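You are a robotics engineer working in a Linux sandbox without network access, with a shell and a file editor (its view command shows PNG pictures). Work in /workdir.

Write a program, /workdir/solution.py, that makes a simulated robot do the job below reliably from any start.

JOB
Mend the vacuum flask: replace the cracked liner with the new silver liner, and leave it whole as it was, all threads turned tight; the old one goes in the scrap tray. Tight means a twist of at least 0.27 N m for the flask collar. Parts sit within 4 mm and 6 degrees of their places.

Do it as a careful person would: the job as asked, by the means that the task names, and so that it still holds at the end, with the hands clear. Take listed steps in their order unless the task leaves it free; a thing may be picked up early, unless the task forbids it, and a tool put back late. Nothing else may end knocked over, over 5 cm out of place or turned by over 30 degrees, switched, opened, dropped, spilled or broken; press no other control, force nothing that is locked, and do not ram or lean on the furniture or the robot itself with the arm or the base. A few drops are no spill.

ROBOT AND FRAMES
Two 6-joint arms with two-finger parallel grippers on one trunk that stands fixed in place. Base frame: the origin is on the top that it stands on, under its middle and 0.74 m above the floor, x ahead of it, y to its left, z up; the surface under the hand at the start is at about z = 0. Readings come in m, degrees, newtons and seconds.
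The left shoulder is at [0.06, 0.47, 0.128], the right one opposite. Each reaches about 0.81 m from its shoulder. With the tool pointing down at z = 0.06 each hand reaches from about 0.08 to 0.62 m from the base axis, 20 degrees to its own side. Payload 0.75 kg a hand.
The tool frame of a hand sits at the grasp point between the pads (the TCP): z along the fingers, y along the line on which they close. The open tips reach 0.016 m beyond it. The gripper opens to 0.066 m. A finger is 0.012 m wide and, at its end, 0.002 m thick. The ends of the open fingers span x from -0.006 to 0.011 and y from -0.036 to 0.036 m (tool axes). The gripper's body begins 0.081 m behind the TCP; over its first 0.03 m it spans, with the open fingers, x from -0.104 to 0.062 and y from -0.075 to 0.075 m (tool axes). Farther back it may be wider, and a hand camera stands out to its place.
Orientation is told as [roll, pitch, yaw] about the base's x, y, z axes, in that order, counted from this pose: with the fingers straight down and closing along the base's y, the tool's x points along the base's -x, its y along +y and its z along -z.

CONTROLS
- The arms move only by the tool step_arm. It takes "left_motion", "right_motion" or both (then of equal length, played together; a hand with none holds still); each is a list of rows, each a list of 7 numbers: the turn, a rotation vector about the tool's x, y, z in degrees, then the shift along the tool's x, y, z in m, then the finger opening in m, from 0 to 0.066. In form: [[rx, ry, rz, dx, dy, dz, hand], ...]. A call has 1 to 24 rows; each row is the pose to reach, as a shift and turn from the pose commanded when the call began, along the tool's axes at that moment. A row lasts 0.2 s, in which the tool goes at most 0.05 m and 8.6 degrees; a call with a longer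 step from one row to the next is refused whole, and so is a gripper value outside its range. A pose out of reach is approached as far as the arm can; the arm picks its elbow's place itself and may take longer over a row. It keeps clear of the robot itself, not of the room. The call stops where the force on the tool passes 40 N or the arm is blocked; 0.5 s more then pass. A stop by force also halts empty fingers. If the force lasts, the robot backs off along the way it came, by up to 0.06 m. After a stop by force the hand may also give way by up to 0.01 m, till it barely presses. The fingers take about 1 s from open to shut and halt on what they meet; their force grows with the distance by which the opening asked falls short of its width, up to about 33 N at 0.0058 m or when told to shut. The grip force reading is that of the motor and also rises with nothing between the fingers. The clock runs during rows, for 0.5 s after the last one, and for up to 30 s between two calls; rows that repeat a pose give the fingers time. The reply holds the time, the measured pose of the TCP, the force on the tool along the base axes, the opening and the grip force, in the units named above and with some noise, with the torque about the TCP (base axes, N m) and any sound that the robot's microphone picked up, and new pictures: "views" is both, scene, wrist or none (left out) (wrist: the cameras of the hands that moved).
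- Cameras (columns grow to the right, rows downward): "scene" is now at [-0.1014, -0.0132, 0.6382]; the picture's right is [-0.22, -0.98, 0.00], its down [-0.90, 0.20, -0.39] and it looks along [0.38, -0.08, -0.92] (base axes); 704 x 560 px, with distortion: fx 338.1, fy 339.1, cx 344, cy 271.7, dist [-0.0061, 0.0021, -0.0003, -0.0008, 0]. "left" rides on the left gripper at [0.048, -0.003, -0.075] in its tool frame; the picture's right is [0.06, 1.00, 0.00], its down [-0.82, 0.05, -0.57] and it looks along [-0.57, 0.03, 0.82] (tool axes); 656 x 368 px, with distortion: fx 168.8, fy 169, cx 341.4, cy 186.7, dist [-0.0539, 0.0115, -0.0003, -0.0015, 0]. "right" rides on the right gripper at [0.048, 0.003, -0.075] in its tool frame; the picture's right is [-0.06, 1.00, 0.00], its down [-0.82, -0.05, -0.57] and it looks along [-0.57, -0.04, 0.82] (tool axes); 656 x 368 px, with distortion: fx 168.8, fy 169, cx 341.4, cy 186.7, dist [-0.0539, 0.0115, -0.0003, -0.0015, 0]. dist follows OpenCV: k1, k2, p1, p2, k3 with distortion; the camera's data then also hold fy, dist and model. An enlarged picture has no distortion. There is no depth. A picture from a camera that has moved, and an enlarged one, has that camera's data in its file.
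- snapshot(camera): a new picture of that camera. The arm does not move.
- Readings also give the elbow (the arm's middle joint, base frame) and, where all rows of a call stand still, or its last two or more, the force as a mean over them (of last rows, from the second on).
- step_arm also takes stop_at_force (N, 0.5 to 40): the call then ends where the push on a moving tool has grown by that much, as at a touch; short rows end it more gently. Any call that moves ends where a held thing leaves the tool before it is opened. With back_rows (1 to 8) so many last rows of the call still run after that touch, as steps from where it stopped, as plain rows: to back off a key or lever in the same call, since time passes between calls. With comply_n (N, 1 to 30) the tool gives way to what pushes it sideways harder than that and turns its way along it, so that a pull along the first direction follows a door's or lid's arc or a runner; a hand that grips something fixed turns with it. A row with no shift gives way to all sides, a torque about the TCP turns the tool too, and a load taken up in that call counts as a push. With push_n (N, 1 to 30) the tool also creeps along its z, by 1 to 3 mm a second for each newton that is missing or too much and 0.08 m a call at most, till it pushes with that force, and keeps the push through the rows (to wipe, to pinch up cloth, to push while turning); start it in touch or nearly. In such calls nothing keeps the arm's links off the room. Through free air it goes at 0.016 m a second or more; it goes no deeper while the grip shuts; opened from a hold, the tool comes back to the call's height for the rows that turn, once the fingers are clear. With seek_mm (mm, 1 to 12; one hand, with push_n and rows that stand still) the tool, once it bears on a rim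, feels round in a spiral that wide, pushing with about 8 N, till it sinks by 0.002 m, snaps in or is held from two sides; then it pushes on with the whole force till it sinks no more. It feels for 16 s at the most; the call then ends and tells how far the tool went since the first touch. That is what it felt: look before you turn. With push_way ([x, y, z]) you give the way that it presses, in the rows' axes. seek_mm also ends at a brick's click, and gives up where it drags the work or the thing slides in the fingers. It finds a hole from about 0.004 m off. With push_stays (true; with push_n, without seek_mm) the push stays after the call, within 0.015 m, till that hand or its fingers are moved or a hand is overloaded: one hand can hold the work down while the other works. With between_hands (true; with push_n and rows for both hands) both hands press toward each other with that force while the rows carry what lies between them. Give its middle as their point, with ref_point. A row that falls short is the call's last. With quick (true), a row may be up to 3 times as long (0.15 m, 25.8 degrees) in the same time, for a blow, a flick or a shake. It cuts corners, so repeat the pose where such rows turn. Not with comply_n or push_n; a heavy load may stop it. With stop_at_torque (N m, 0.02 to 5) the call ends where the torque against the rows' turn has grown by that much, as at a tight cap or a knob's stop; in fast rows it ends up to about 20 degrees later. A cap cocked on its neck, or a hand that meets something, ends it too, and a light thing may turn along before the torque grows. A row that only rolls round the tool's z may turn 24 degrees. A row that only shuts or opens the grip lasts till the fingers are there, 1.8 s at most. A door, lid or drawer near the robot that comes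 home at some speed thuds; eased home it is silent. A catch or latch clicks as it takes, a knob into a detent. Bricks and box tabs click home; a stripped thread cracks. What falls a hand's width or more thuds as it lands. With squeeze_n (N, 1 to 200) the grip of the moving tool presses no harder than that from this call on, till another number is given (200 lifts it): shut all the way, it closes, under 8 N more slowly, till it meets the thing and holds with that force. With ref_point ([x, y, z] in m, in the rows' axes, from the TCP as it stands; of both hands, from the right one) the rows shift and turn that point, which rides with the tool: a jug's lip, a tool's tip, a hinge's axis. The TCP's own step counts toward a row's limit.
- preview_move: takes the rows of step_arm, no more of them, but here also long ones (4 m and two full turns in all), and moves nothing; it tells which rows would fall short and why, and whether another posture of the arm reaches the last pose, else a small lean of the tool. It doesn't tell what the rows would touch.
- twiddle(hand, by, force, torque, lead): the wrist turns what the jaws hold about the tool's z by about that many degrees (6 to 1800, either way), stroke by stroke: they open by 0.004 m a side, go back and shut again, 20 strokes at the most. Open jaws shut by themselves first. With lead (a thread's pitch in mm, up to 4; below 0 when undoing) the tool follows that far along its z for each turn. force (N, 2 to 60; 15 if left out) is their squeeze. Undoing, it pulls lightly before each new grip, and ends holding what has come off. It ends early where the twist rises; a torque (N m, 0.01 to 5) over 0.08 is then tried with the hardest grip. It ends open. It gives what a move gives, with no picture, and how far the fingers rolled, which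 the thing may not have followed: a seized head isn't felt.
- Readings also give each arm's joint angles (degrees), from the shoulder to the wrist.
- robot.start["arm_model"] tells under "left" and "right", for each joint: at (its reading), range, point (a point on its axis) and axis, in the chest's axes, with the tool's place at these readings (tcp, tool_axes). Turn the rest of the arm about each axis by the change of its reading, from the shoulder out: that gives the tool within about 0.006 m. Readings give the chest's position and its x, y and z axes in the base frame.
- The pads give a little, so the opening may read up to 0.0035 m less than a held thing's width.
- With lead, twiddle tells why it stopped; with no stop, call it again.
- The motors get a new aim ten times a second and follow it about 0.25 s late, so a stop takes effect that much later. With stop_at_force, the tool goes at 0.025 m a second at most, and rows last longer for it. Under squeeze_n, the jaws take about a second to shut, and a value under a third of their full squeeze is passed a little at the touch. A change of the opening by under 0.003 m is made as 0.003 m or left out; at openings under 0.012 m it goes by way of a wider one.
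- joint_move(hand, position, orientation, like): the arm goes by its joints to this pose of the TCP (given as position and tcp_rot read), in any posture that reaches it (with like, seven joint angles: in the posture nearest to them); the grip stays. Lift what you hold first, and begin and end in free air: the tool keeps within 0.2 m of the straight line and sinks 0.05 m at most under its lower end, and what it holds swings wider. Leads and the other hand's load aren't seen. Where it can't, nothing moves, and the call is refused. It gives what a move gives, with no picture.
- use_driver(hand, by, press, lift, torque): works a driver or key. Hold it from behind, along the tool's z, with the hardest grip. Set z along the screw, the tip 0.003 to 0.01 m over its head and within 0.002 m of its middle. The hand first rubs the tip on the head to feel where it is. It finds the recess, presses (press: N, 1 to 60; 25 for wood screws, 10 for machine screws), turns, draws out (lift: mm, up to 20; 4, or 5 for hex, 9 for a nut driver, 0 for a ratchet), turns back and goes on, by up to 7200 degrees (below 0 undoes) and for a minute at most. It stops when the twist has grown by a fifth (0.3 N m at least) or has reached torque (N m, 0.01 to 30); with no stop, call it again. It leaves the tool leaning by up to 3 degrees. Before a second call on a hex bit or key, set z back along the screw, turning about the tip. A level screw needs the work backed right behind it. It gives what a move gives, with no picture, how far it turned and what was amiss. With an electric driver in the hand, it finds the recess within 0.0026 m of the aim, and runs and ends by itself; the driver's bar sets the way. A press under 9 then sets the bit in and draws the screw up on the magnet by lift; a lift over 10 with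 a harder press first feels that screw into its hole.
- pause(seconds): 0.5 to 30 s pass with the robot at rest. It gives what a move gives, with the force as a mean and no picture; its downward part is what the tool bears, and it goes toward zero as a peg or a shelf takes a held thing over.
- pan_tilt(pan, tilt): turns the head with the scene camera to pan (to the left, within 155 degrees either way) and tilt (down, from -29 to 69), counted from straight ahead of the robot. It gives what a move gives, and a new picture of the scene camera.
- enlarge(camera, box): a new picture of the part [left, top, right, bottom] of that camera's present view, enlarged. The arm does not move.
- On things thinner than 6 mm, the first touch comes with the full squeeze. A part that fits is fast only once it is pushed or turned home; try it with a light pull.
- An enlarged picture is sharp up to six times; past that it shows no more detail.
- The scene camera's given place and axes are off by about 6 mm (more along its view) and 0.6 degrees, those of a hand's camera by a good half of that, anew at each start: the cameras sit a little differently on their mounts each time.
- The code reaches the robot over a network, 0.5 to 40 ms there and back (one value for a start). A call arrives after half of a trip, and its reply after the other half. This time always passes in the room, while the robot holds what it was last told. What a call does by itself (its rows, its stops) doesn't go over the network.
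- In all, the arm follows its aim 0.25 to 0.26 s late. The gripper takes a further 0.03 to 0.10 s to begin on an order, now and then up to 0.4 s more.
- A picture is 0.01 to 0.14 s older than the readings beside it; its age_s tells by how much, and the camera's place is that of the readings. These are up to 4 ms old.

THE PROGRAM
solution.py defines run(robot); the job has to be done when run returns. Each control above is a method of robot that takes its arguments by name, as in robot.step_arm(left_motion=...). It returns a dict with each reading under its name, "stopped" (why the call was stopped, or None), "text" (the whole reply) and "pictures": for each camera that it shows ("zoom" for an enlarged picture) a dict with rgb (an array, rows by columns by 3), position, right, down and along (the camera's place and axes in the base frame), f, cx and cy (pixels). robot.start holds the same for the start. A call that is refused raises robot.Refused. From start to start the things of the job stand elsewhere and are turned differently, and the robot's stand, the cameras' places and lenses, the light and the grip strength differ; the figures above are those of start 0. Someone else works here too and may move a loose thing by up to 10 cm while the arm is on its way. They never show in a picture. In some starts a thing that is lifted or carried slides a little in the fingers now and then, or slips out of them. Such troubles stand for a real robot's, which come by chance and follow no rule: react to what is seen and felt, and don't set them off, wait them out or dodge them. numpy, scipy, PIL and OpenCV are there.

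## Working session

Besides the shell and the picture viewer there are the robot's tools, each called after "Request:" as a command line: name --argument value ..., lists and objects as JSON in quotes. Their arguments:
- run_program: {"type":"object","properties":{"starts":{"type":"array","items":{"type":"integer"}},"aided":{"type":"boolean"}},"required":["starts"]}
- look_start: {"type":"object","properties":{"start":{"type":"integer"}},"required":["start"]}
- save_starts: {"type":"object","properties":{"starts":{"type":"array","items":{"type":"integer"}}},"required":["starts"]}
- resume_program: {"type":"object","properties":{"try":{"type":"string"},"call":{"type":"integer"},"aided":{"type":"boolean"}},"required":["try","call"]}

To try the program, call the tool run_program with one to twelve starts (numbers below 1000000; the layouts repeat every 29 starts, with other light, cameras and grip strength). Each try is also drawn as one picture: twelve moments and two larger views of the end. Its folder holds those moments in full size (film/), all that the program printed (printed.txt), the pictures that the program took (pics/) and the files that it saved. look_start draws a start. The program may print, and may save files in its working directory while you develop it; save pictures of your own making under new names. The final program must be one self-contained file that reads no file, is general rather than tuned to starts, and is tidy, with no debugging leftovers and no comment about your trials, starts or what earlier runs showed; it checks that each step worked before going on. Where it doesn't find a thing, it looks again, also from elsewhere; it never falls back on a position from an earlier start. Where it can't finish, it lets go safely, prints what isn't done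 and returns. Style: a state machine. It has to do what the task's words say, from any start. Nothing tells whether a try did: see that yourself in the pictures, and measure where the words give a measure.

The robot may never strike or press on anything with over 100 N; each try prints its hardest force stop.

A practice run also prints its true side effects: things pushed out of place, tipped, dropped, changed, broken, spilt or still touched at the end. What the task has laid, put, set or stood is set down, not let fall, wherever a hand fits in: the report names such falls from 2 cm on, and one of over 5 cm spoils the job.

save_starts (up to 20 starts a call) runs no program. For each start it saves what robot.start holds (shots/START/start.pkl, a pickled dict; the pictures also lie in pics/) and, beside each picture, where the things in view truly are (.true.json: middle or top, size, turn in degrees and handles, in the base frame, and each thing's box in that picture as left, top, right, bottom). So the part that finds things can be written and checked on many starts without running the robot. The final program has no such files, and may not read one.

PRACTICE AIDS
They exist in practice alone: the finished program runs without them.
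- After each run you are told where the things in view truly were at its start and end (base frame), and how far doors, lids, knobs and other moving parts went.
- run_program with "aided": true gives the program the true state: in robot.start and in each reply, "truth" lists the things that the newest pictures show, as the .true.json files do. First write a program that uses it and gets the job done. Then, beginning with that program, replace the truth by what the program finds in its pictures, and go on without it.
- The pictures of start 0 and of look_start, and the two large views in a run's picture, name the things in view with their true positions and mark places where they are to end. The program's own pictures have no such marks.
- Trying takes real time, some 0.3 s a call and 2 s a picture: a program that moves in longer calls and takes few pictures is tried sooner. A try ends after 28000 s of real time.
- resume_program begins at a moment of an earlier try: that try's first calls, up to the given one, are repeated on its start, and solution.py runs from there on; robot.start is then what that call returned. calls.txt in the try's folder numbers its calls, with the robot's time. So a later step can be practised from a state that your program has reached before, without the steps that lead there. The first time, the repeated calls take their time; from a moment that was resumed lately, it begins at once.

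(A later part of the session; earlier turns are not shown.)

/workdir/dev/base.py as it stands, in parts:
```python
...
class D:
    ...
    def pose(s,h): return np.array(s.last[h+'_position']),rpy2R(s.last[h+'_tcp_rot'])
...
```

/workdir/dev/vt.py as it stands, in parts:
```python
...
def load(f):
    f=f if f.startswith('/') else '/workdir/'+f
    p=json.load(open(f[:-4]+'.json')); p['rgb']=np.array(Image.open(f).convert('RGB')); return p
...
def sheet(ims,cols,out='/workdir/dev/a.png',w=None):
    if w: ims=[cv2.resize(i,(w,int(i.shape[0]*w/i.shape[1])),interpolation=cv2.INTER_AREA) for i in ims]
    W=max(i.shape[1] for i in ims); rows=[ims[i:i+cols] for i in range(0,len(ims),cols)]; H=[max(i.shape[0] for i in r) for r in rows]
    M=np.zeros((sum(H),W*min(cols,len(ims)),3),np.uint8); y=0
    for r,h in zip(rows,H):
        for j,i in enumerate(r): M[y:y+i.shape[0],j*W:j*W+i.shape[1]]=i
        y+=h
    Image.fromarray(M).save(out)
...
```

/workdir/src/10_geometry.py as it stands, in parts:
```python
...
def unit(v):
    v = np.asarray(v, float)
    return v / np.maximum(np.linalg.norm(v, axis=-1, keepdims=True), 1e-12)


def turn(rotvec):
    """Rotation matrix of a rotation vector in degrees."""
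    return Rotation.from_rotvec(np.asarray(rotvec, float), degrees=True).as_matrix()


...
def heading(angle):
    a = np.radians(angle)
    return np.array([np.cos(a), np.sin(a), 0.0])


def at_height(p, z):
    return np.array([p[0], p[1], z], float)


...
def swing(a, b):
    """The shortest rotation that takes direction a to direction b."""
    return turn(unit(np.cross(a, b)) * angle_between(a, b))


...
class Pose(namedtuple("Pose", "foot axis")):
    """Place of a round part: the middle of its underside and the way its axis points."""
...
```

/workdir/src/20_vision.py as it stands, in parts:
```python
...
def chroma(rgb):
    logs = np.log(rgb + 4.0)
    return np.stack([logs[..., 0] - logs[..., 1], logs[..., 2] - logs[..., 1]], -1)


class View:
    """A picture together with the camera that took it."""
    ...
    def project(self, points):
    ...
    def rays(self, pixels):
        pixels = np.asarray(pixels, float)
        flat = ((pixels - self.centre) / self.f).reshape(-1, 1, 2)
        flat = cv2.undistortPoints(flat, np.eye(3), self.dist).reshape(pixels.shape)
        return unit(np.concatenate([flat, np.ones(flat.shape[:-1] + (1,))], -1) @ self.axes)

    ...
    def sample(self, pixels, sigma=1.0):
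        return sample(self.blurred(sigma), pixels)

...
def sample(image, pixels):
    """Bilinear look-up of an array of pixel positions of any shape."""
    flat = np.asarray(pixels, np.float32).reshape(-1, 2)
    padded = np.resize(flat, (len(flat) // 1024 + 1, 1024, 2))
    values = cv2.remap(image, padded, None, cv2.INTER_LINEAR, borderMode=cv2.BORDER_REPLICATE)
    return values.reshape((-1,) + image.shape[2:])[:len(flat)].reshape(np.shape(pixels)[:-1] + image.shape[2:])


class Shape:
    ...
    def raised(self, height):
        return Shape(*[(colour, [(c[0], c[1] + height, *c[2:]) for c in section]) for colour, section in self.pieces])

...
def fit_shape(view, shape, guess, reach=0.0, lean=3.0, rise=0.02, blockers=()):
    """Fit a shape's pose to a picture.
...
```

```bash
cd /workdir; python3 - <<'EOF'
import pickle,numpy as np
np.set_printoptions(precision=1,suppress=True,linewidth=200,formatter={'float':lambda x:f'{x:5.1f}'})
L={s:pickle.load(open(f'runs/028_start{s}/log.pkl','rb')) for s in (0,9)}
c=np.zeros(3)
for i in range(len(L[0])):
    c=c+np.array(L[0][i]['t'])*[-1,1,-1]
    out=f"{c*1000}"
    for s,h in ((0,'left'),(9,'right')):
        l=L[s]; out+=f" | {(np.array(l[i][h+'_position'])-l[0][h+'_position'])*1000} q{(np.array(l[i][h+'_joint angles'])-l[0][h+'_joint angles'])[[0,1,3,4,5]]}"
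    print(out)
EOF
```

```text
[  0.0   0.0   0.0] | [  0.0   0.0   0.0] q[  0.0   0.0   0.0   0.0   0.0] | [  0.0   0.0   0.0] q[  0.0   0.0   0.0   0.0   0.0]
[  0.0 -20.0   0.0] | [ -0.5 -18.4   0.2] q[  3.1   0.0  -0.1   0.0   0.0] | [  2.1 -18.0  -3.2] q[ -3.0  -1.0   1.7   0.0  -0.2]
[  0.0   0.0   0.0] | [  0.1  -0.8   0.5] q[  0.1   0.0  -0.1   0.0   0.0] | [ -2.7  -2.1   0.9] q[ -0.1  -0.8   0.7   0.0  -0.2]
[  0.0   0.0   0.0] | [  0.2  -0.6   0.5] q[  0.1   0.0  -0.1   0.0   0.0] | [ -2.5  -1.8   1.3] q[ -0.1  -0.8   0.6   0.0  -0.2]
[  0.0   0.0   0.0] | [  0.3  -0.4   0.5] q[  0.0   0.0  -0.1   0.1   0.0] | [ -1.8  -1.5   1.8] q[ -0.1  -0.7   0.4  -0.1  -0.2]
[  0.0   1.0   0.0] | [  0.2   0.2   0.2] q[ -0.1   0.0  -0.1   0.1   0.0] | [ -1.9  -0.9   1.3] q[  0.0  -0.6   0.4  -0.1  -0.2]
[  0.0   2.0   0.0] | [  0.1   1.2   0.4] q[ -0.2   0.0  -0.1   0.1   0.0] | [ -1.5  -0.2   1.3] q[  0.1  -0.5   0.3  -0.1  -0.2]
[  0.0   3.0   0.0] | [  0.1   1.8   0.2] q[ -0.4   0.0  -0.1   0.1   0.0] | [ -1.7   0.6   1.3] q[  0.2  -0.4   0.2  -0.1  -0.2]
[  0.0   1.5   0.0] | [  0.1   1.8   0.2] q[ -0.4   0.0  -0.1   0.1   0.0] | [ -1.6   0.7   1.4] q[  0.2  -0.4   0.2  -0.1  -0.2]
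[  0.0   0.0   0.0] | [  0.2   1.3   0.1] q[ -0.3   0.0  -0.1   0.1   0.0] | [ -1.3   0.2   1.5] q[  0.1  -0.4   0.2  -0.1  -0.2]
[  0.0  -1.5   0.0] | [  0.0  -0.8   0.1] q[  0.0   0.0  -0.1   0.1   0.0] | [ -0.7  -0.8   1.3] q[ -0.1  -0.4   0.2  -0.1  -0.2]
[  0.0  -3.0   0.0] | [  0.1  -2.2   0.2] q[  0.3   0.0  -0.1   0.1   0.0] | [  0.2  -2.2   1.5] q[ -0.3  -0.4   0.2  -0.1  -0.2]
[  0.0  -4.5   0.0] | [  0.4  -2.8   0.2] q[  0.4   0.0  -0.1   0.1   0.0] | [  0.8  -3.3   1.2] q[ -0.6  -0.4   0.2  -0.1  -0.2]
[  0.0  -6.0   0.0] | [  0.3  -5.1   0.1] q[  0.8   0.1  -0.1   0.1   0.0] | [  0.8  -4.4  -0.3] q[ -0.7  -0.4   0.5  -0.1  -0.2]
[  0.0  -7.5   0.0] | [  0.3  -6.8   0.3] q[  1.1   0.1  -0.1   0.1   0.0] | [  1.2  -5.5  -0.4] q[ -1.0  -0.4   0.5  -0.1  -0.2]
[  0.0  -9.0   0.0] | [  0.2  -8.4   0.1] q[  1.4   0.1  -0.1   0.1   0.0] | [  1.3  -7.3  -1.3] q[ -1.2  -0.4   0.8  -0.1  -0.2]
[  0.0  -6.0   0.0] | [  0.0  -7.1   0.1] q[  1.1   0.1  -0.1   0.1   0.0] | [  1.1  -6.5  -1.4] q[ -1.0  -0.4   0.8  -0.1  -0.2]
[  0.0  -3.0   0.0] | [ -0.1  -3.9   0.1] q[  0.6   0.0  -0.1   0.1   0.0] | [ -0.3  -4.3  -1.2] q[ -0.6  -0.4   0.8  -0.1  -0.2]
[  0.0   0.0   0.0] | [  0.0  -0.8  -0.1] q[  0.1   0.0   0.0   0.1   0.0] | [ -1.2  -2.2  -0.5] q[ -0.2  -0.4   0.6  -0.1  -0.2]
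[ 20.0   0.0   0.0] | [ 16.8   0.9   0.7] q[ -0.2   3.2  -4.0   0.1   0.5] | [ 17.9  -0.9   1.1] q[ -1.6   2.7  -3.2  -0.1   0.0]
[  0.0   0.0   0.0] | [  3.4   0.9  -4.0] q[ -0.2   1.1  -0.4   0.1   0.2] | [  3.4   0.8  -4.0] q[ -0.1   1.0  -0.3  -0.1   0.0]
[  0.0   0.0   0.0] | [  2.5   0.7  -5.0] q[ -0.2   1.0  -0.2   0.1   0.1] | [  3.0   0.7  -4.0] q[ -0.1   0.9  -0.2  -0.1   0.0]
[  0.0   0.0   0.0] | [  2.0   0.6  -4.9] q[ -0.2   0.8   0.0   0.1   0.1] | [  2.6   0.9  -4.1] q[ -0.1   0.8  -0.1  -0.1  -0.1]
[ -1.0   0.0   0.0] | [  2.1   0.6  -4.8] q[ -0.2   0.8   0.0   0.1   0.0] | [  2.4   1.0  -4.1] q[  0.0   0.8  -0.1  -0.1  -0.1]
[ -2.0   0.0   0.0] | [  1.2   0.7  -4.8] q[ -0.2   0.7   0.2   0.1   0.0] | [  1.3   1.0  -4.0] q[  0.1   0.6   0.1  -0.1  -0.1]
[ -3.0   0.0   0.0] | [  1.0   0.7  -4.9] q[ -0.2   0.6   0.2   0.1   0.0] | [  0.2   0.4  -4.0] q[  0.1   0.3   0.4  -0.1  -0.1]
[ -1.5   0.0   0.0] | [  0.9   0.7  -4.9] q[ -0.2   0.6   0.2   0.1   0.0] | [  0.1   0.4  -4.1] q[  0.1   0.3   0.5  -0.1  -0.1]
[  0.0   0.0   0.0] | [  0.9   0.7  -4.8] q[ -0.2   0.6   0.2   0.1   0.0] | [  0.1   0.4  -4.0] q[  0.1   0.3   0.5  -0.1  -0.1]
[  1.5   0.0   0.0] | [  0.9   0.6  -4.6] q[ -0.2   0.6   0.2   0.1   0.0] | [  0.4   0.1  -3.4] q[  0.0   0.3   0.3  -0.1  -0.1]
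[  3.0   0.0   0.0] | [  2.0   0.4  -2.4] q[ -0.1   0.6  -0.2   0.1   0.0] | [  1.4   0.2  -1.7] q[ -0.1   0.3   0.0  -0.1  -0.1]
[  4.5   0.0   0.0] | [  2.2   0.3  -2.1] q[ -0.1   0.6  -0.3   0.1   0.0] | [  2.5  -0.6  -0.3] q[ -0.3   0.3  -0.3  -0.1  -0.1]
[  6.0   0.0   0.0] | [  3.3   0.2   0.5] q[ -0.1   0.6  -0.8   0.1   0.0] | [  3.8  -0.9   0.8] q[ -0.4   0.4  -0.6  -0.1  -0.1]
[  7.5   0.0   0.0] | [  4.7   0.1   1.2] q[ -0.1   0.8  -1.2   0.1   0.1] | [  4.6  -1.0   0.6] q[ -0.5   0.5  -0.7  -0.1  -0.1]
[  9.0   0.0   0.0] | [  6.1   0.2   0.8] q[ -0.1   1.1  -1.5   0.1   0.1] | [  6.4  -1.1   1.2] q[ -0.6   0.7  -1.0  -0.1  -0.1]
[  6.0   0.0   0.0] | [  6.1   0.2   0.8] q[ -0.1   1.1  -1.5   0.1   0.1] | [  6.5  -1.1   1.2] q[ -0.7   0.7  -1.1  -0.1  -0.1]
[  3.0   0.0   0.0] | [  4.7   0.2  -2.4] q[ -0.1   1.1  -0.9   0.1   0.1] | [  5.2  -0.4  -0.4] q[ -0.5   0.7  -0.7  -0.1  -0.1]
[ -0.0   0.0   0.0] | [  3.0   0.0  -4.9] q[ -0.1   1.0  -0.2   0.1   0.1] | [  3.1   1.0  -3.1] q[ -0.1   0.7  -0.2  -0.1  -0.1]
[ -0.0   0.0  20.0] | [ -0.5  -0.1  16.6] q[ -0.1   0.9  -4.4   0.1   3.7] | [ -0.7  -0.8  18.4] q[  0.0   0.7  -4.4  -0.1   3.6]
[ -0.0   0.0   0.0] | [  3.0   0.1  -2.6] q[ -0.1   0.9  -0.5   0.1   0.2] | [  2.2   1.1  -2.4] q[  0.0   0.7  -0.3  -0.1   0.1]
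[ -0.0   0.0   0.0] | [  2.6   0.3  -3.5] q[ -0.1   0.9  -0.3   0.1   0.1] | [  2.0   0.8  -3.1] q[  0.0   0.7  -0.1  -0.1  -0.1]
[ -0.0   0.0   0.0] | [  2.2   0.2  -3.6] q[ -0.1   0.8  -0.2   0.1   0.1] | [  1.6   0.7  -3.2] q[  0.0   0.5   0.0  -0.1  -0.1]
[ -0.0   0.0  -1.0] | [  2.3   0.2  -3.6] q[ -0.1   0.7  -0.2   0.1   0.0] | [  2.0   1.0  -3.2] q[  0.0   0.5   0.0  -0.1  -0.3]
[ -0.0   0.0  -2.0] | [  2.6   0.2  -4.6] q[ -0.1   0.7   0.1   0.1  -0.2] | [  1.8   0.9  -5.2] q[  0.0   0.5   0.4  -0.1  -0.5]
[ -0.0   0.0  -3.0] | [  2.5   0.2  -4.7] q[ -0.1   0.7   0.1   0.1  -0.3] | [  1.7   0.8  -5.4] q[  0.0   0.5   0.5  -0.1  -0.5]
[ -0.0   0.0  -1.5] | [  2.4   0.2  -4.8] q[ -0.1   0.7   0.1   0.1  -0.3] | [  1.6   0.8  -5.4] q[  0.0   0.5   0.5  -0.1  -0.5]
[ -0.0   0.0   0.0] | [  2.3   0.2  -4.8] q[ -0.1   0.7   0.1   0.1  -0.3] | [  1.6   0.8  -5.2] q[  0.0   0.5   0.5  -0.1  -0.5]
[ -0.0   0.0   1.5] | [  0.9   0.0  -4.2] q[ -0.1   0.7   0.0   0.1   0.2] | [  1.5   0.5  -3.3] q[  0.0   0.5   0.1  -0.1  -0.1]
[ -0.0   0.0   3.0] | [  0.6   0.0  -3.7] q[ -0.1   0.7  -0.1   0.1   0.3] | [  1.1   0.5  -2.1] q[  0.0   0.5  -0.1  -0.1   0.1]
[ -0.0   0.0   4.5] | [  0.4   0.0  -1.9] q[ -0.1   0.7  -0.4   0.1   0.6] | [  0.5   0.2   0.1] q[  0.0   0.5  -0.5  -0.1   0.5]
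[ -0.0   0.0   6.0] | [  0.4  -0.1   1.6] q[ -0.1   0.7  -1.0   0.1   1.0] | [  0.4   0.1   2.4] q[  0.0   0.5  -0.9  -0.1   0.8]
[ -0.0   0.0   7.5] | [  0.5   0.0   3.1] q[ -0.1   0.6  -1.4   0.1   1.3] | [  0.3   0.3   3.6] q[  0.0   0.5  -1.2  -0.1   1.0]
[ -0.0   0.0   9.0] | [  0.4  -0.1   5.5] q[ -0.1   0.6  -1.8   0.1   1.6] | [  0.3  -0.1   6.1] q[  0.0   0.4  -1.7  -0.1   1.4]
[ -0.0   0.0   6.0] | [  1.1  -0.1   5.2] q[ -0.1   0.6  -1.7   0.1   1.3] | [  0.8   0.2   6.3] q[  0.0   0.4  -1.7  -0.1   1.3]
[ -0.0   0.0   3.0] | [  1.3  -0.1   1.5] q[ -0.1   0.6  -1.0   0.1   0.8] | [  1.0   0.3   1.7] q[  0.0   0.4  -0.8  -0.1   0.6]
[ -0.0   0.0  -0.0] | [  1.6  -0.1  -2.9] q[ -0.1   0.6  -0.1   0.1   0.1] | [  1.4   0.6  -1.8] q[  0.0   0.4  -0.1  -0.1   0.0]
```

```bash
cd /workdir
python3 - <<'EOF'
exec(open('/workdir/dev/vt.py').read())
# extract finger outline in tool frame (plane y=+-g/2) with zero shift, to shape the model
for s in (0,9,12):
    c=pickle.load(open(f'runs/018_start{s}/cal.pkl','rb'))
    t=c['tips'][1]; v=View(t['pic']); R=Rotation.from_euler('xyz',t['rot'],degrees=True).as_matrix()@FINGERS_DOWN; p=np.array(t['p'])
    g=cv2.GaussianBlur(v.rgb,(0,0),1.2); m=((g[...,1]<42)&(g[...,0]<42)).astype(np.uint8)
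    m=cv2.morphologyEx(m,cv2.MORPH_OPEN,np.ones((5,5)))
    cs,_=cv2.findContours(m,cv2.RETR_EXTERNAL,cv2.CHAIN_APPROX_NONE)
    for k in sorted(cs,key=len)[-2:]:
        a=cv2.approxPolyDP(k,2.5,True)[:,0].astype(float)
        o=(v.origin-p)@R; r=v.rays(a)@R; side=np.sign(r[:,1].mean())
        q=o+r*((side*t['gap']/2-o[1])/r[:,1:2]); q2=o+r*((0.016-o[2])/r[:,2:3])
        print(s,side); 
        for i in range(len(a)): print('   ',a[i],np.round(q[i]*1000,1),np.round(q2[i]*1000,1)) if s==12 or 100<a[i][1]<260 else 0
EOF
```

```text
0 1.0
    [435. 173.] [-2.  15.  31.9] [ 5.5 13.1 16. ]
    [433. 242.] [-14.3  15.   32.7] [-4.6 13.  16. ]
    [655. 250.] [ 30.9  15.  -46.7] [-7.7 43.1 16. ]
    [546. 208.] [ 23.9  15.  -29.4] [-0.4 27.7 16. ]
    [542. 201.] [ 23.8  15.  -28.2] [ 0.7 27.1 16. ]
    [508. 196.] [ 19.1  15.  -18. ] [ 1.6 22.6 16. ]
    [448. 172.] [ 4.6 15.  17.9] [ 5.5 14.7 16. ]
0 -1.0
    [205. 185.] [  8.8 -15.    9.1] [  5.5 -16.4  16. ]
    [195. 185.] [ 11.4 -15.    3.6] [  5.6 -17.7  16. ]
    [ 75. 240.] [ 25.5 -15.  -33.3] [ -1.5 -35.1  16. ]
    [ 70. 239.] [ 26. -15. -34.] [ -1.3 -35.7  16. ]
    [ 65. 218.] [ 27.3 -15.  -33.8] [  1.9 -35.6  16. ]
    [ 57. 207.] [ 28.4 -15.  -34.5] [  3.5 -36.2  16. ]
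    [ 53. 207.] [ 28.7 -15.  -35.1] [  3.6 -36.7  16. ]
    [ 66. 243.] [ 26.1 -15.  -34.7] [ -1.9 -36.4  16. ]
    [215. 258.] [ -0.6 -15.    7.8] [ -5.4 -16.7  16. ]
    [215. 230.] [  1.8 -15.   10.7] [ -1.1 -16.1  16. ]
    [210. 225.] [  3.9 -15.    8.1] [ -0.3 -16.6  16. ]
9 1.0
    [471. 152.] [15.9 15.  -1.8] [ 8. 18. 16.]
    [467. 222.] [ 7.8 15.  -1.5] [-1.9 17.9 16. ]
    [655. 203.] [ 33.1  15.  -46.6] [-0.5 42.2 16. ]
    [494. 154.] [ 20.7  15.  -13.4] [ 7.6 20.9 16. ]
9 -1.0
    [236. 165.] [ -2.  -15.   38.5] [  8.  -11.5  16. ]
    [221. 166.] [  4. -15.  25.] [  8.  -13.4  16. ]
    [244. 226.] [-12.7 -15.   38.1] [ -0.7 -11.6  16. ]
12 -1.0
    [237. 153.] [ -7.2 -15.   48.2] [  6.9 -11.7  16. ]
    [225. 152.] [  0.5 -15.   30.8] [  6.9 -13.2  16. ]
    [ 44. 216.] [ 29.  -15.  -43.1] [ -3.6 -37.4  16. ]
    [ 37. 216.] [ 29.4 -15.  -43.9] [ -3.6 -38.3  16. ]
    [ 18. 194.] [ 31.4 -15.  -45.6] [ -0.5 -40.2  16. ]
    [  5. 189.] [ 32.2 -15.  -46.8] [  0.1 -41.8  16. ]
    [  5. 193.] [ 32.1 -15.  -46.9] [ -0.5 -41.9  16. ]
    [ 21. 206.] [ 30.8 -15.  -45.5] [ -2.3 -40.1  16. ]
    [ 31. 220.] [ 29.7 -15.  -44.7] [ -4.3 -39.2  16. ]
    [  0. 231.] [ 31.  -15.  -48.1] [ -6.2 -43.6  16. ]
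    [  0. 372.] [ 25.8 -15.  -50.8] [-30.9 -48.1  16. ]
    [203. 372.] [-17.4 -15.    1.9] [-29.1 -17.2  16. ]
    [238. 223.] [-21.  -15.   48.7] [ -3.1 -11.7  16. ]
12 1.0
    [338. 108.] [-142.6   15.   442.1] [13.4  0.6 16. ]
    [326. 131.] [-308.    15.   813.8] [10.4 -0.7 16. ]
    [321. 154.] [-469.   15. 1117.] [ 7.4 -1.1 16. ]
    [326. 188.] [-298.8   15.   639.8] [ 2.7 -0.2 16. ]
    [343. 216.] [-131.5   15.   263.6] [-1.2  2.2 16. ]
    [365. 233.] [-65.6  15.  128.2] [-3.6  5.4 16. ]
    [397. 242.] [-26.4  15.   54.3] [-4.8  9.8 16. ]
    [428. 238.] [-7.1 15.  21.7] [-3.9 13.9 16. ]
    [458. 221.] [ 5.2 15.   3.9] [-1.1 17.6 16. ]
    [462. 222.] [ 6.3 15.   1.8] [-1.2 18.1 16. ]
    [463. 241.] [ 5.  15.  -0.4] [-4.1 18.7 16. ]
    [494. 372.] [  3.7  15.  -21.6] [-26.5  27.   16. ]
    [655. 372.] [ 23.8  15.  -46.3] [-25.1  51.5  16. ]
    [655. 234.] [ 29.   15.  -41.7] [-1.5 44.4 16. ]
    [482. 164.] [15.3 15.  -2.6] [ 7.2 19.4 16. ]
    [472. 165.] [13.2 15.   1.8] [ 7.  18.1 16. ]
    [467. 188.] [10.2 15.   2.3] [ 3.8 18.  16. ]
    [456. 194.] [ 6.9 15.   7.6] [ 2.8 16.7 16. ]
    [420. 197.] [-6.7 15.  34.1] [ 2.1 12.1 16. ]
    [391. 190.] [-25.1  15.   74.1] [ 2.9  8.2 16. ]
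    [368. 169.] [-50.   15.  139.4] [ 5.7  5.  16. ]
    [356. 168.] [-75.2  15.  195.6] [ 5.7  3.4 16. ]
    [351. 162.] [-89.   15.  232.1] [ 6.5  2.7 16. ]
    [346. 120.] [-99.6  15.  308. ] [12.   1.7 16. ]
    [355.  95.] [-63.5  15.  242.4] [15.2  2.6 16. ]
    [350.  95.] [-78.7  15.  285.6] [15.1  1.9 16. ]
```

```bash
cd /workdir; cat > src/25_fingers.py <<'EOF'
def climb(score, start, steps, count, rounds):
    """Maximise score over ever finer grids; the first has count steps to each side of start."""
    best, steps = np.array(start, float), np.array(steps, float)
    for level in range(rounds):
        marks = [np.arange(-n, n + 1) for n in np.broadcast_to(count if level == 0 else 2, len(best))]
        trials = best + np.stack(np.meshgrid(*marks), -1).reshape(-1, len(best)) * steps
        values = np.concatenate([score(part, level) for part in np.array_split(trials, len(trials) // 3000 + 1)])
        best, steps = trials[np.argmax(values)], steps / 2
    return best, float(values.max())


# Outline of a fingertip as the hand camera sees it: tool axes, y counted from the pad's face.
FINGERTIP = np.array([[7.0, 5.0, 4.0], [5.0, 1.6, 16.0], [5.0, 0.0, 16.0], [-5.0, 0.0, 16.0], [-7.0, 0.0, 4.0]]) / 1000


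def find_camera_offset(view, position, axes, gap):
    """Where the hand camera sits off its stated place (tool axes), and how clearly the fingertips show it."""
    corners = np.array([(FINGERTIP + [0, gap / 2, 0]) * [1, side, 1] for side in (1, -1)]) @ axes.T + position
    shares = np.linspace(0.15, 0.85, 7)[:, None]
    starts, ends = corners[:, :-1, None], corners[:, 1:, None]
    points = (starts + (ends - starts) * shares).reshape(-1, 3)
    along = unit(view.project(ends) - view.project(starts))
    outward = along[..., ::-1] * [-1, 1] * np.array([1, -1])[:, None, None, None]
    outward = np.repeat(outward.reshape(-1, 2), len(shares), 0)

    def score(offsets, level):
        width = max(5.0 / 2 ** level, 1.2)
        pixels = view.project(points - (offsets @ axes.T)[:, None])
        inner, outer = (view.sample(pixels + outward * width * s, width * 0.7)[..., 1] for s in (-1, 1))
        return np.mean(np.clip((outer - inner) / (outer + inner + 10), -0.1, 0.2), -1)

    return climb(score, np.zeros(3), [0.001, 0.001, 0.002], (9, 8, 6), 5)


EOF
python3 - <<'EOF'
exec(open('/workdir/dev/vt.py').read())
from scipy.optimize import minimize
D=[]
for s in (0,9,12):
    c=pickle.load(open(f'runs/018_start{s}/cal.pkl','rb'))
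    for t in c['tips']:
        D.append((View(t['pic']),np.array(t['p']),Rotation.from_euler('xyz',t['rot'],degrees=True).as_matrix()@FINGERS_DOWN,t['gap']))
t0=time.time(); O=[find_camera_offset(*d) for d in D]; print(time.time()-t0)
for o in O: print(o[0]*1000,o[1])
def sc(par,offs):
    F=FINGERTIP.copy(); F[0,:2]=par[:2]/1000; F[4,0]=par[2]/1000; F[1,1]=par[3]/1000; F[3,0]=par[4]/1000; tot=0
    for k,(view,position,axes,gap) in enumerate(D):
        corners=np.array([(F+[0,gap/2,0])*[1,side,1] for side in (1,-1)])@axes.T+position
        sh=np.linspace(.15,.85,12)[:,None]; st,en=corners[:,:-1,None],corners[:,1:,None]
        pts=(st+(en-st)*sh).reshape(-1,3); al=unit(view.project(en)-view.project(st))
        ow=np.repeat((al[...,::-1]*[-1,1]*np.array([1,-1])[:,None,None,None]).reshape(-1,2),12,0)
        px=view.project(pts-axes@offs[k//2]/1000); i,o=(view.sample(px+ow*1.5*s,1.2)[...,1] for s in (-1,1))
        tot+=np.mean((o-i)/(o+i+10))
    return -tot
x=np.r_[7,5,-7,1.6,-5,np.array([O[k][0] for k in (1,3,5)]).ravel()*1000]
for it in range(3):
    r=minimize(lambda x:sc(x[:5],x[5:].reshape(3,3)),x,method='Powell'); x=r.x
print(x,r.fun/6)
EOF
```

```text
0.29688119888305664
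[ 0.1875  1.25   -2.    ] 0.15434442460536957
[-0.3125  1.6875 -1.25  ] 0.1351824551820755
[-2.5    -3.3125 -2.125 ] 0.1548909842967987
[-2.625 -3.25  -1.875] 0.13222941756248474
[-2.1875 -3.1875 -0.625 ] 0.16915936768054962
[-2.375  -3.1875  0.    ] 0.13963933289051056
[ 8.2674  4.5245 -6.8288  1.2906 -4.84    0.1621  1.248  -1.6659 -2.2967 -3.3004 -2.3602 -1.8452 -3.2406 -0.9054] -0.24371928
```

```bash
cd /workdir; sed -i 's/^FINGERTIP = .*/FINGERTIP = np.array([[8.3, 4.6, 4.0], [5.0, 1.4, 16.0], [5.0, 0.0, 16.0], [-4.9, 0.0, 16.0], [-6.8, 0.0, 4.0]]) \/ 1000/' src/25_fingers.py; python3 - <<'EOF'
exec(open('/workdir/dev/vt.py').read())
np.set_printoptions(precision=1,formatter={'float':lambda x:f'{x:5.1f}'})
W=CASING+COLLAR.raised(.123)+CUP.raised(.17)
Rof=lambda r:Rotation.from_euler('xyz',r,degrees=True).as_matrix()@FINGERS_DOWN
rows={}
for s in (0,9,12):
    C=pickle.load(open(f'runs/018_start{s}/cal.pkl','rb')); c=at_height(C['T']['flask cup']['centre'],0)
    t=C['tips'][0]; off,q=find_camera_offset(View(t['pic']),np.array(t['p']),Rof(t['rot']),t['gap']); print(s,off*1000,q)
    out=[]
    for k,L in enumerate(C['log']):
        R=Rof(L['rot']); p=np.array(L['p']); v=View(L['pic'],R@off); r=fit_shape(v,W,Pose(c,UP),reach=0.02,lean=4)
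        if k==0: S=swing(r.pose.axis,UP)
        top=p+S@(r.pose.at(.2)-p); out.append(np.r_[(top-c-UP*.2)*1000,np.degrees((S@r.pose.axis)[:2])])
    rows[s]=out; cmds=[L['cmd'] for L in C['log']]
for k in range(len(cmds)): print(f'{str(cmds[k]):22}',*[rows[s][k] for s in rows])
EOF
```

```text
0 [  0.4   1.2  -2.0] 0.17664401233196259
9 [ -2.3  -3.3  -2.4] 0.1785118281841278
12 [ -1.8  -3.3  -1.4] 0.1804594248533249
(0, 0, 0.26, 0)        [  1.6  -4.6   0.7  -0.0  -0.0] [  5.0  -2.3  -1.4   0.0   0.0] [  3.8  -1.2  -1.1   0.0  -0.0]
(0, 0, 0.29, 0)        [  1.8  -4.5  -0.1  -0.2   0.1] [  5.1  -2.2  -1.8  -0.1   0.0] [  3.8  -1.4  -1.6   0.1   0.0]
(0, 0, 0.26, 0)        [  1.7  -4.5  -0.1   0.0   0.1] [  4.9  -2.3  -1.5   0.0   0.0] [  4.0  -1.3  -1.0  -0.1   0.0]
(0.035, 0, 0.26, 0)    [  1.4  -5.9  -0.1  -0.2  -0.3] [  4.7  -3.4  -2.0   0.1  -0.0] [  3.9  -1.4  -1.7  -0.0   0.1]
(0, 0, 0.26, 0)        [  1.4  -4.7   0.3   0.0   0.1] [  4.8  -2.2  -1.5   0.0  -0.0] [  3.9  -1.5  -1.0  -0.0  -0.0]
(-0.02, 0, 0.26, 0)    [  0.6  -3.5   0.2  -0.0   0.3] [  5.0  -1.5  -1.7  -0.1   0.1] [  4.1  -1.4  -1.2  -0.1   0.1]
(0, 0, 0.26, 0)        [  1.4  -4.4   0.3  -0.0   0.1] [  5.0  -2.0  -1.6  -0.0   0.1] [  4.1  -1.2  -1.6   0.0  -0.0]
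(0, 0.03, 0.26, 0)     [  3.7  -4.9  -0.0  -0.1   0.2] [  6.0  -2.3  -1.5  -0.0   0.0] [  4.3  -1.4  -1.1  -0.0  -0.0]
(0, 0, 0.26, 0)        [  1.6  -4.6   0.8  -0.0  -0.0] [  5.2  -2.4  -1.7   0.0   0.1] [  4.1  -1.4  -1.3  -0.0  -0.0]
(0, -0.03, 0.26, 0)    [ -0.9  -4.2   0.1  -0.0   0.1] [  3.5  -2.0  -1.5  -0.0   0.0] [  3.8  -1.3  -1.3  -0.1   0.0]
(0, 0, 0.26, 0)        [  0.6  -4.0   0.0   0.2   0.1] [  4.8  -2.0  -1.7  -0.0   0.0] [  4.2  -1.4  -1.0  -0.0   0.1]
(0, 0, 0.26, -60)      [ -0.3  -1.5  -0.1  -0.4   0.3] [  2.8   0.9  -1.5   0.2  -0.1] [  2.0  -3.6  -0.9   0.1  -0.6]
(0, 0, 0.26, -120)     [ -4.1  -1.4  -0.4  -0.5   0.1] [ -0.9   0.8  -1.5   0.3   0.1] [ -0.5  -3.0  -1.1  -0.2  -0.9]
(0, 0, 0.26, -180)     [ -6.0  -4.6  -0.2  -0.5  -0.3] [ -2.7  -2.5  -1.6   0.2   0.1] [ -1.4  -0.6  -1.0  -0.7  -0.8]
(0, 0, 0.26, -120)     [ -4.1  -1.5   0.3  -0.6   0.0] [ -1.1   0.8  -1.3   0.3   0.2] [ -0.6  -3.2  -1.2  -0.2  -0.9]
(0, 0, 0.26, -60)      [ -0.4  -1.5  -0.1  -0.3   0.2] [  2.9   1.1  -1.7   0.1  -0.1] [  2.2  -3.5  -1.0   0.1  -0.6]
(0, 0, 0.26, 0)        [  1.4  -4.4   0.2  -0.0   0.1] [  4.9  -2.1  -1.5  -0.0   0.0] [  3.9  -1.3  -1.2  -0.0   0.0]
(0, 0, 0.26, 60)       [ -0.3  -7.5  -0.0   0.0  -0.2] [  3.1  -5.7  -1.5  -0.1   0.2] [  3.1   1.4  -1.1  -0.5   0.1]
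(0, 0, 0.26, 0)        [  1.5  -4.7   0.1  -0.0   0.1] [  4.8  -2.3  -1.6   0.0   0.0] [  3.9  -1.3  -1.1  -0.1   0.0]
```

```bash
cd /workdir; python3 - <<'EOF'
exec(open('/workdir/dev/vt.py').read())
np.set_printoptions(precision=1,formatter={'float':lambda x:f'{x:5.1f}'})
Rof=lambda r:Rotation.from_euler('xyz',r,degrees=True).as_matrix()@FINGERS_DOWN
A=[]
for i in range(20):
    s=pickle.load(open(f'shots/{i}/start.pkl','rb')); out=[]
    for h,sg in (('left',-1),('right',1)):
        p=dict(s['pictures'][h]); R=Rof(s[h+'_tcp_rot'])
        p['position']=np.array([.048,.003*sg,-.0753]); p['right']=np.array([-.0595*sg,.9982,0]); p['along']=np.array([-.574,-.0343*sg,.818]); p['down']=np.cross(p['along'],p['right'])
        k=4; p['rgb']=cv2.resize(p['rgb'],None,fx=k,fy=k,interpolation=cv2.INTER_CUBIC)
        for c in ('cx','cy'): p[c]=(p[c]+.5)*k-.5
        p['f']*=k; p['fy']*=k
        o,q=find_camera_offset(View(p),np.zeros(3),np.eye(3),.066); out+=[o*1000,round(q,2)]
        if q>.1: A.append(o*1000)
    print(i,*out)
A=np.array(A); print(len(A),A.mean(0),A.std(0))
EOF
```

```text
0 [ -0.2  -1.6  -5.5] 0.18 [  0.4   1.1  -0.8] 0.12
1 [  1.1  -2.5  -1.8] 0.2 [ -3.4   0.5   3.5] 0.16
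2 [ -6.6   0.5   1.1] 0.16 [ -5.1  -0.5   3.3] 0.11
3 [ -7.2   1.7   5.2] 0.19 [ -2.4   4.2  -2.1] 0.17
4 [ -6.6   1.9   1.9] 0.16 [ -4.8   2.2   3.1] 0.13
5 [ -4.1   0.2   1.9] 0.17 [ -2.9  -0.4  -1.0] 0.16
6 [ -0.4   1.6  -1.1] 0.18 [ -1.5   1.4   0.6] 0.19
7 [ -1.3   0.5  -1.4] 0.16 [ -2.4   1.8  -3.8] 0.17
8 [ -5.6   5.4  -0.2] 0.19 [ -3.8   0.2  -5.1] 0.13
9 [ -5.9   0.1   0.0] 0.17 [ -2.3  -3.3  -1.6] 0.18
10 [ -3.4  -1.8  -5.0] 0.12 [ -2.9   0.9   2.5] 0.19
11 [ -2.4   1.7   1.6] 0.18 [ -2.5  -0.8   3.1] 0.13
12 [ -2.7  -2.4  -0.5] 0.12 [ -2.8  -1.5  -3.3] 0.18
13 [ -2.1  -2.3  -2.3] 0.1 [ -8.4   0.4   5.0] 0.17
14 [ -3.5  -2.3   4.9] 0.15 [ -7.4  -1.0   5.1] 0.15
15 [ -3.2   3.3   5.9] 0.18 [ -3.9   1.6   5.8] 0.16
16 [ -3.3   1.8   3.3] 0.14 [ -5.4  -0.5   1.9] 0.1
17 [ -6.0   2.9   2.0] 0.17 [ -1.7  -1.8   7.4] 0.18
18 [ -9.8   0.6   8.0] 0.17 [  1.9  -1.2  -4.2] 0.1
19 [ -3.3   2.3   0.1] 0.18 [ -2.4  -1.9   4.2] 0.13
39 [ -3.6   0.4   1.2] [  2.4   2.0   3.4]
```

```bash
cd /workdir; sed -i 's/^FINGERTIP = .*/FINGERTIP = np.array([[11.7, 4.6, 4.0], [8.4, 1.4, 16.0], [8.4, 0.0, 16.0], [-1.5, 0.0, 16.0], [-3.4, 0.0, 4.0]]) \/ 1000/' src/25_fingers.py
grep -h "joint" runs/00[6-9]_start0/printed.txt | head -3 | cut -c1-200; python3 - <<'EOF'
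exec(open('/workdir/dev/vt.py').read())
np.set_printoptions(precision=2)
ims=[]
for i in range(20):
    s=pickle.load(open(f'shots/{i}/start.pkl','rb')); v=View(s['pictures']['scene'])
    T={t['name']:t for t in json.load(open(f'shots/{i}/pics/000_scene.true.json'))} if 0 else None
    j=json.load(open(f'shots/{i}/pics/000_scene.true.json')); T={x['name']:x for x in (j if isinstance(j,list) else j[[k for k in j if isinstance(j[k],list)][0]])}
    g=np.stack(np.meshgrid(np.linspace(.02,.25,20),np.linspace(-.3,.3,40),[0]),-1).reshape(-1,3)
    c=v.sample(v.project(g),2); ch=chroma(c); m=(ch[:,0]<-.1)&(ch[:,1]<-.1)
    tr=v.sample(v.project(np.array([T['scrap']['top']])),3)[0]
    ho=v.sample(v.project(np.array([T['liner holder']['centre']])),3)[0] if 'liner holder' in T else np.ones(3)
    print(i,int(v.f[0]),'bench',np.median(c[m],0).round(),np.median(ch[m],0),ch[m].std(0),'tray',tr.round(),chroma(tr),'hold',chroma(ho))
    if i in (5,9,14,15):
        im=v.rgb.astype(np.uint8).copy()
        if 'leaflet' in T:
            t=T['leaflet']; R=turn(UP*t['yaw']); c=at_height(t['centre'],0)
            for dy,z in ((-.0965,0),(0,.265),(-.03,.265),(.0965,0)):
                for sx in (-.21,.21):
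                    p=v.project(c+R@[sx,dy,z]); cv2.circle(im,tuple(int(x) for x in p),3,(255,0,255) if dy else (0,255,255),-1)
        for z in np.arange(0,.5,.05):
            for sy in (-.02,.02):
                p=v.project(np.array([-.357*z,sy,z])); cv2.circle(im,tuple(int(x) for x in p),2,(255,255,0),-1)
        for sy in (-.47,.47):
            for a in range(0,360,20):
                p=v.project(np.array([.06,sy,0])+heading(a)*.1); cv2.circle(im,tuple(int(x) for x in p),2,(255,0,0),-1)
            for x,y in ((-.16,-.055),(-.16,.055)):
                p=v.project(np.array([x,sy+y,0])); cv2.circle(im,tuple(int(x) for x in p),2,(255,0,0),-1)
        ims.append(im)
sheet(ims,2)
EOF
```

```text
0 338 bench [ 89. 109.  89.] [-0.19 -0.2 ] [0.02 0.02] tray [86. 89. 92.] [-0.03  0.02] hold [ 0.19 -0.29]
1 290 bench [105. 132. 112.] [-0.22 -0.17] [0.02 0.02] tray [111. 119. 124.] [-0.06  0.05] hold [ 0.16 -0.26]
2 278 bench [ 91. 117.  99.] [-0.24 -0.16] [0.03 0.02] tray [ 98. 106. 112.] [-0.07  0.05] hold [ 0.15 -0.27]
3 305 bench [111. 136. 112.] [-0.19 -0.18] [0.02 0.02] tray [109. 114. 117.] [-0.04  0.03] hold [ 0.19 -0.28]
4 340 bench [110. 143. 126.] [-0.24 -0.12] [0.02 0.01] tray [105. 115. 126.] [-0.08  0.09] hold [ 0.14 -0.23]
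5 372 bench [ 96. 121.  99.] [-0.21 -0.19] [0.03 0.02] tray [ 97. 102. 105.] [-0.05  0.03] hold [ 0.16 -0.28]
6 277 bench [103. 122.  93.] [-0.17 -0.26] [0.02 0.02] tray [90. 92. 87.] [-0.02 -0.05] hold [ 0.2  -0.35]
7 309 bench [ 98. 119. 100.] [-0.18 -0.16] [0.02 0.02] tray [ 95.  97. 103.] [-0.02  0.05] hold [ 0.2  -0.26]
8 375 bench [ 99. 124. 102.] [-0.2  -0.18] [0.02 0.02] tray [100. 105. 109.] [-0.05  0.03] hold [ 0.17 -0.28]
9 342 bench [ 91. 112.  90.] [-0.2  -0.21] [0.03 0.02] tray [ 96. 100. 100.] [-0.04  0.01] hold [ 0.19 -0.31]
10 343 bench [109. 136. 111.] [-0.2  -0.19] [0.02 0.02] tray [90. 96. 98.] [-0.06  0.02] hold [ 0.18 -0.29]
11 349 bench [106. 135. 112.] [-0.23 -0.17] [0.03 0.02] tray [111. 120. 123.] [-0.07  0.03] hold [ 0.15 -0.28]
12 277 bench [114. 138. 111.] [-0.18 -0.2 ] [0.03 0.03] tray [136. 141. 138.] [-0.04 -0.02] hold [ 0.16 -0.32]
13 336 bench [111. 128. 102.] [-0.14 -0.22] [0.03 0.02] tray [112. 111. 108.] [ 0.01 -0.03] hold [ 0.23 -0.33]
14 336 bench [129. 146. 112.] [-0.12 -0.25] [0.01 0.01] tray [113. 107. 103.] [ 0.05 -0.04] hold [0. 0.]
15 360 bench [101. 115.  89.] [-0.13 -0.25] [0.02 0.02] tray [91. 88. 85.] [ 0.03 -0.03] hold [ 0.25 -0.35]
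16 323 bench [ 83. 111.  95.] [-0.27 -0.14] [0.03 0.01] tray [76. 85. 92.] [-0.11  0.08] hold [ 0.12 -0.24]
17 297 bench [79. 97. 81.] [-0.2  -0.17] [0.02 0.02] tray [74. 77. 81.] [-0.04  0.05] hold [ 0.19 -0.28]
18 289 bench [101. 114.  90.] [-0.12 -0.23] [0.02 0.01] tray [99. 95. 93.] [ 0.04 -0.01] hold [ 0.27 -0.35]
19 289 bench [110. 134. 107.] [-0.18 -0.21] [0.03 0.02] tray [123. 126. 125.] [-0.02 -0.  ] hold [ 0.19 -0.32]
```

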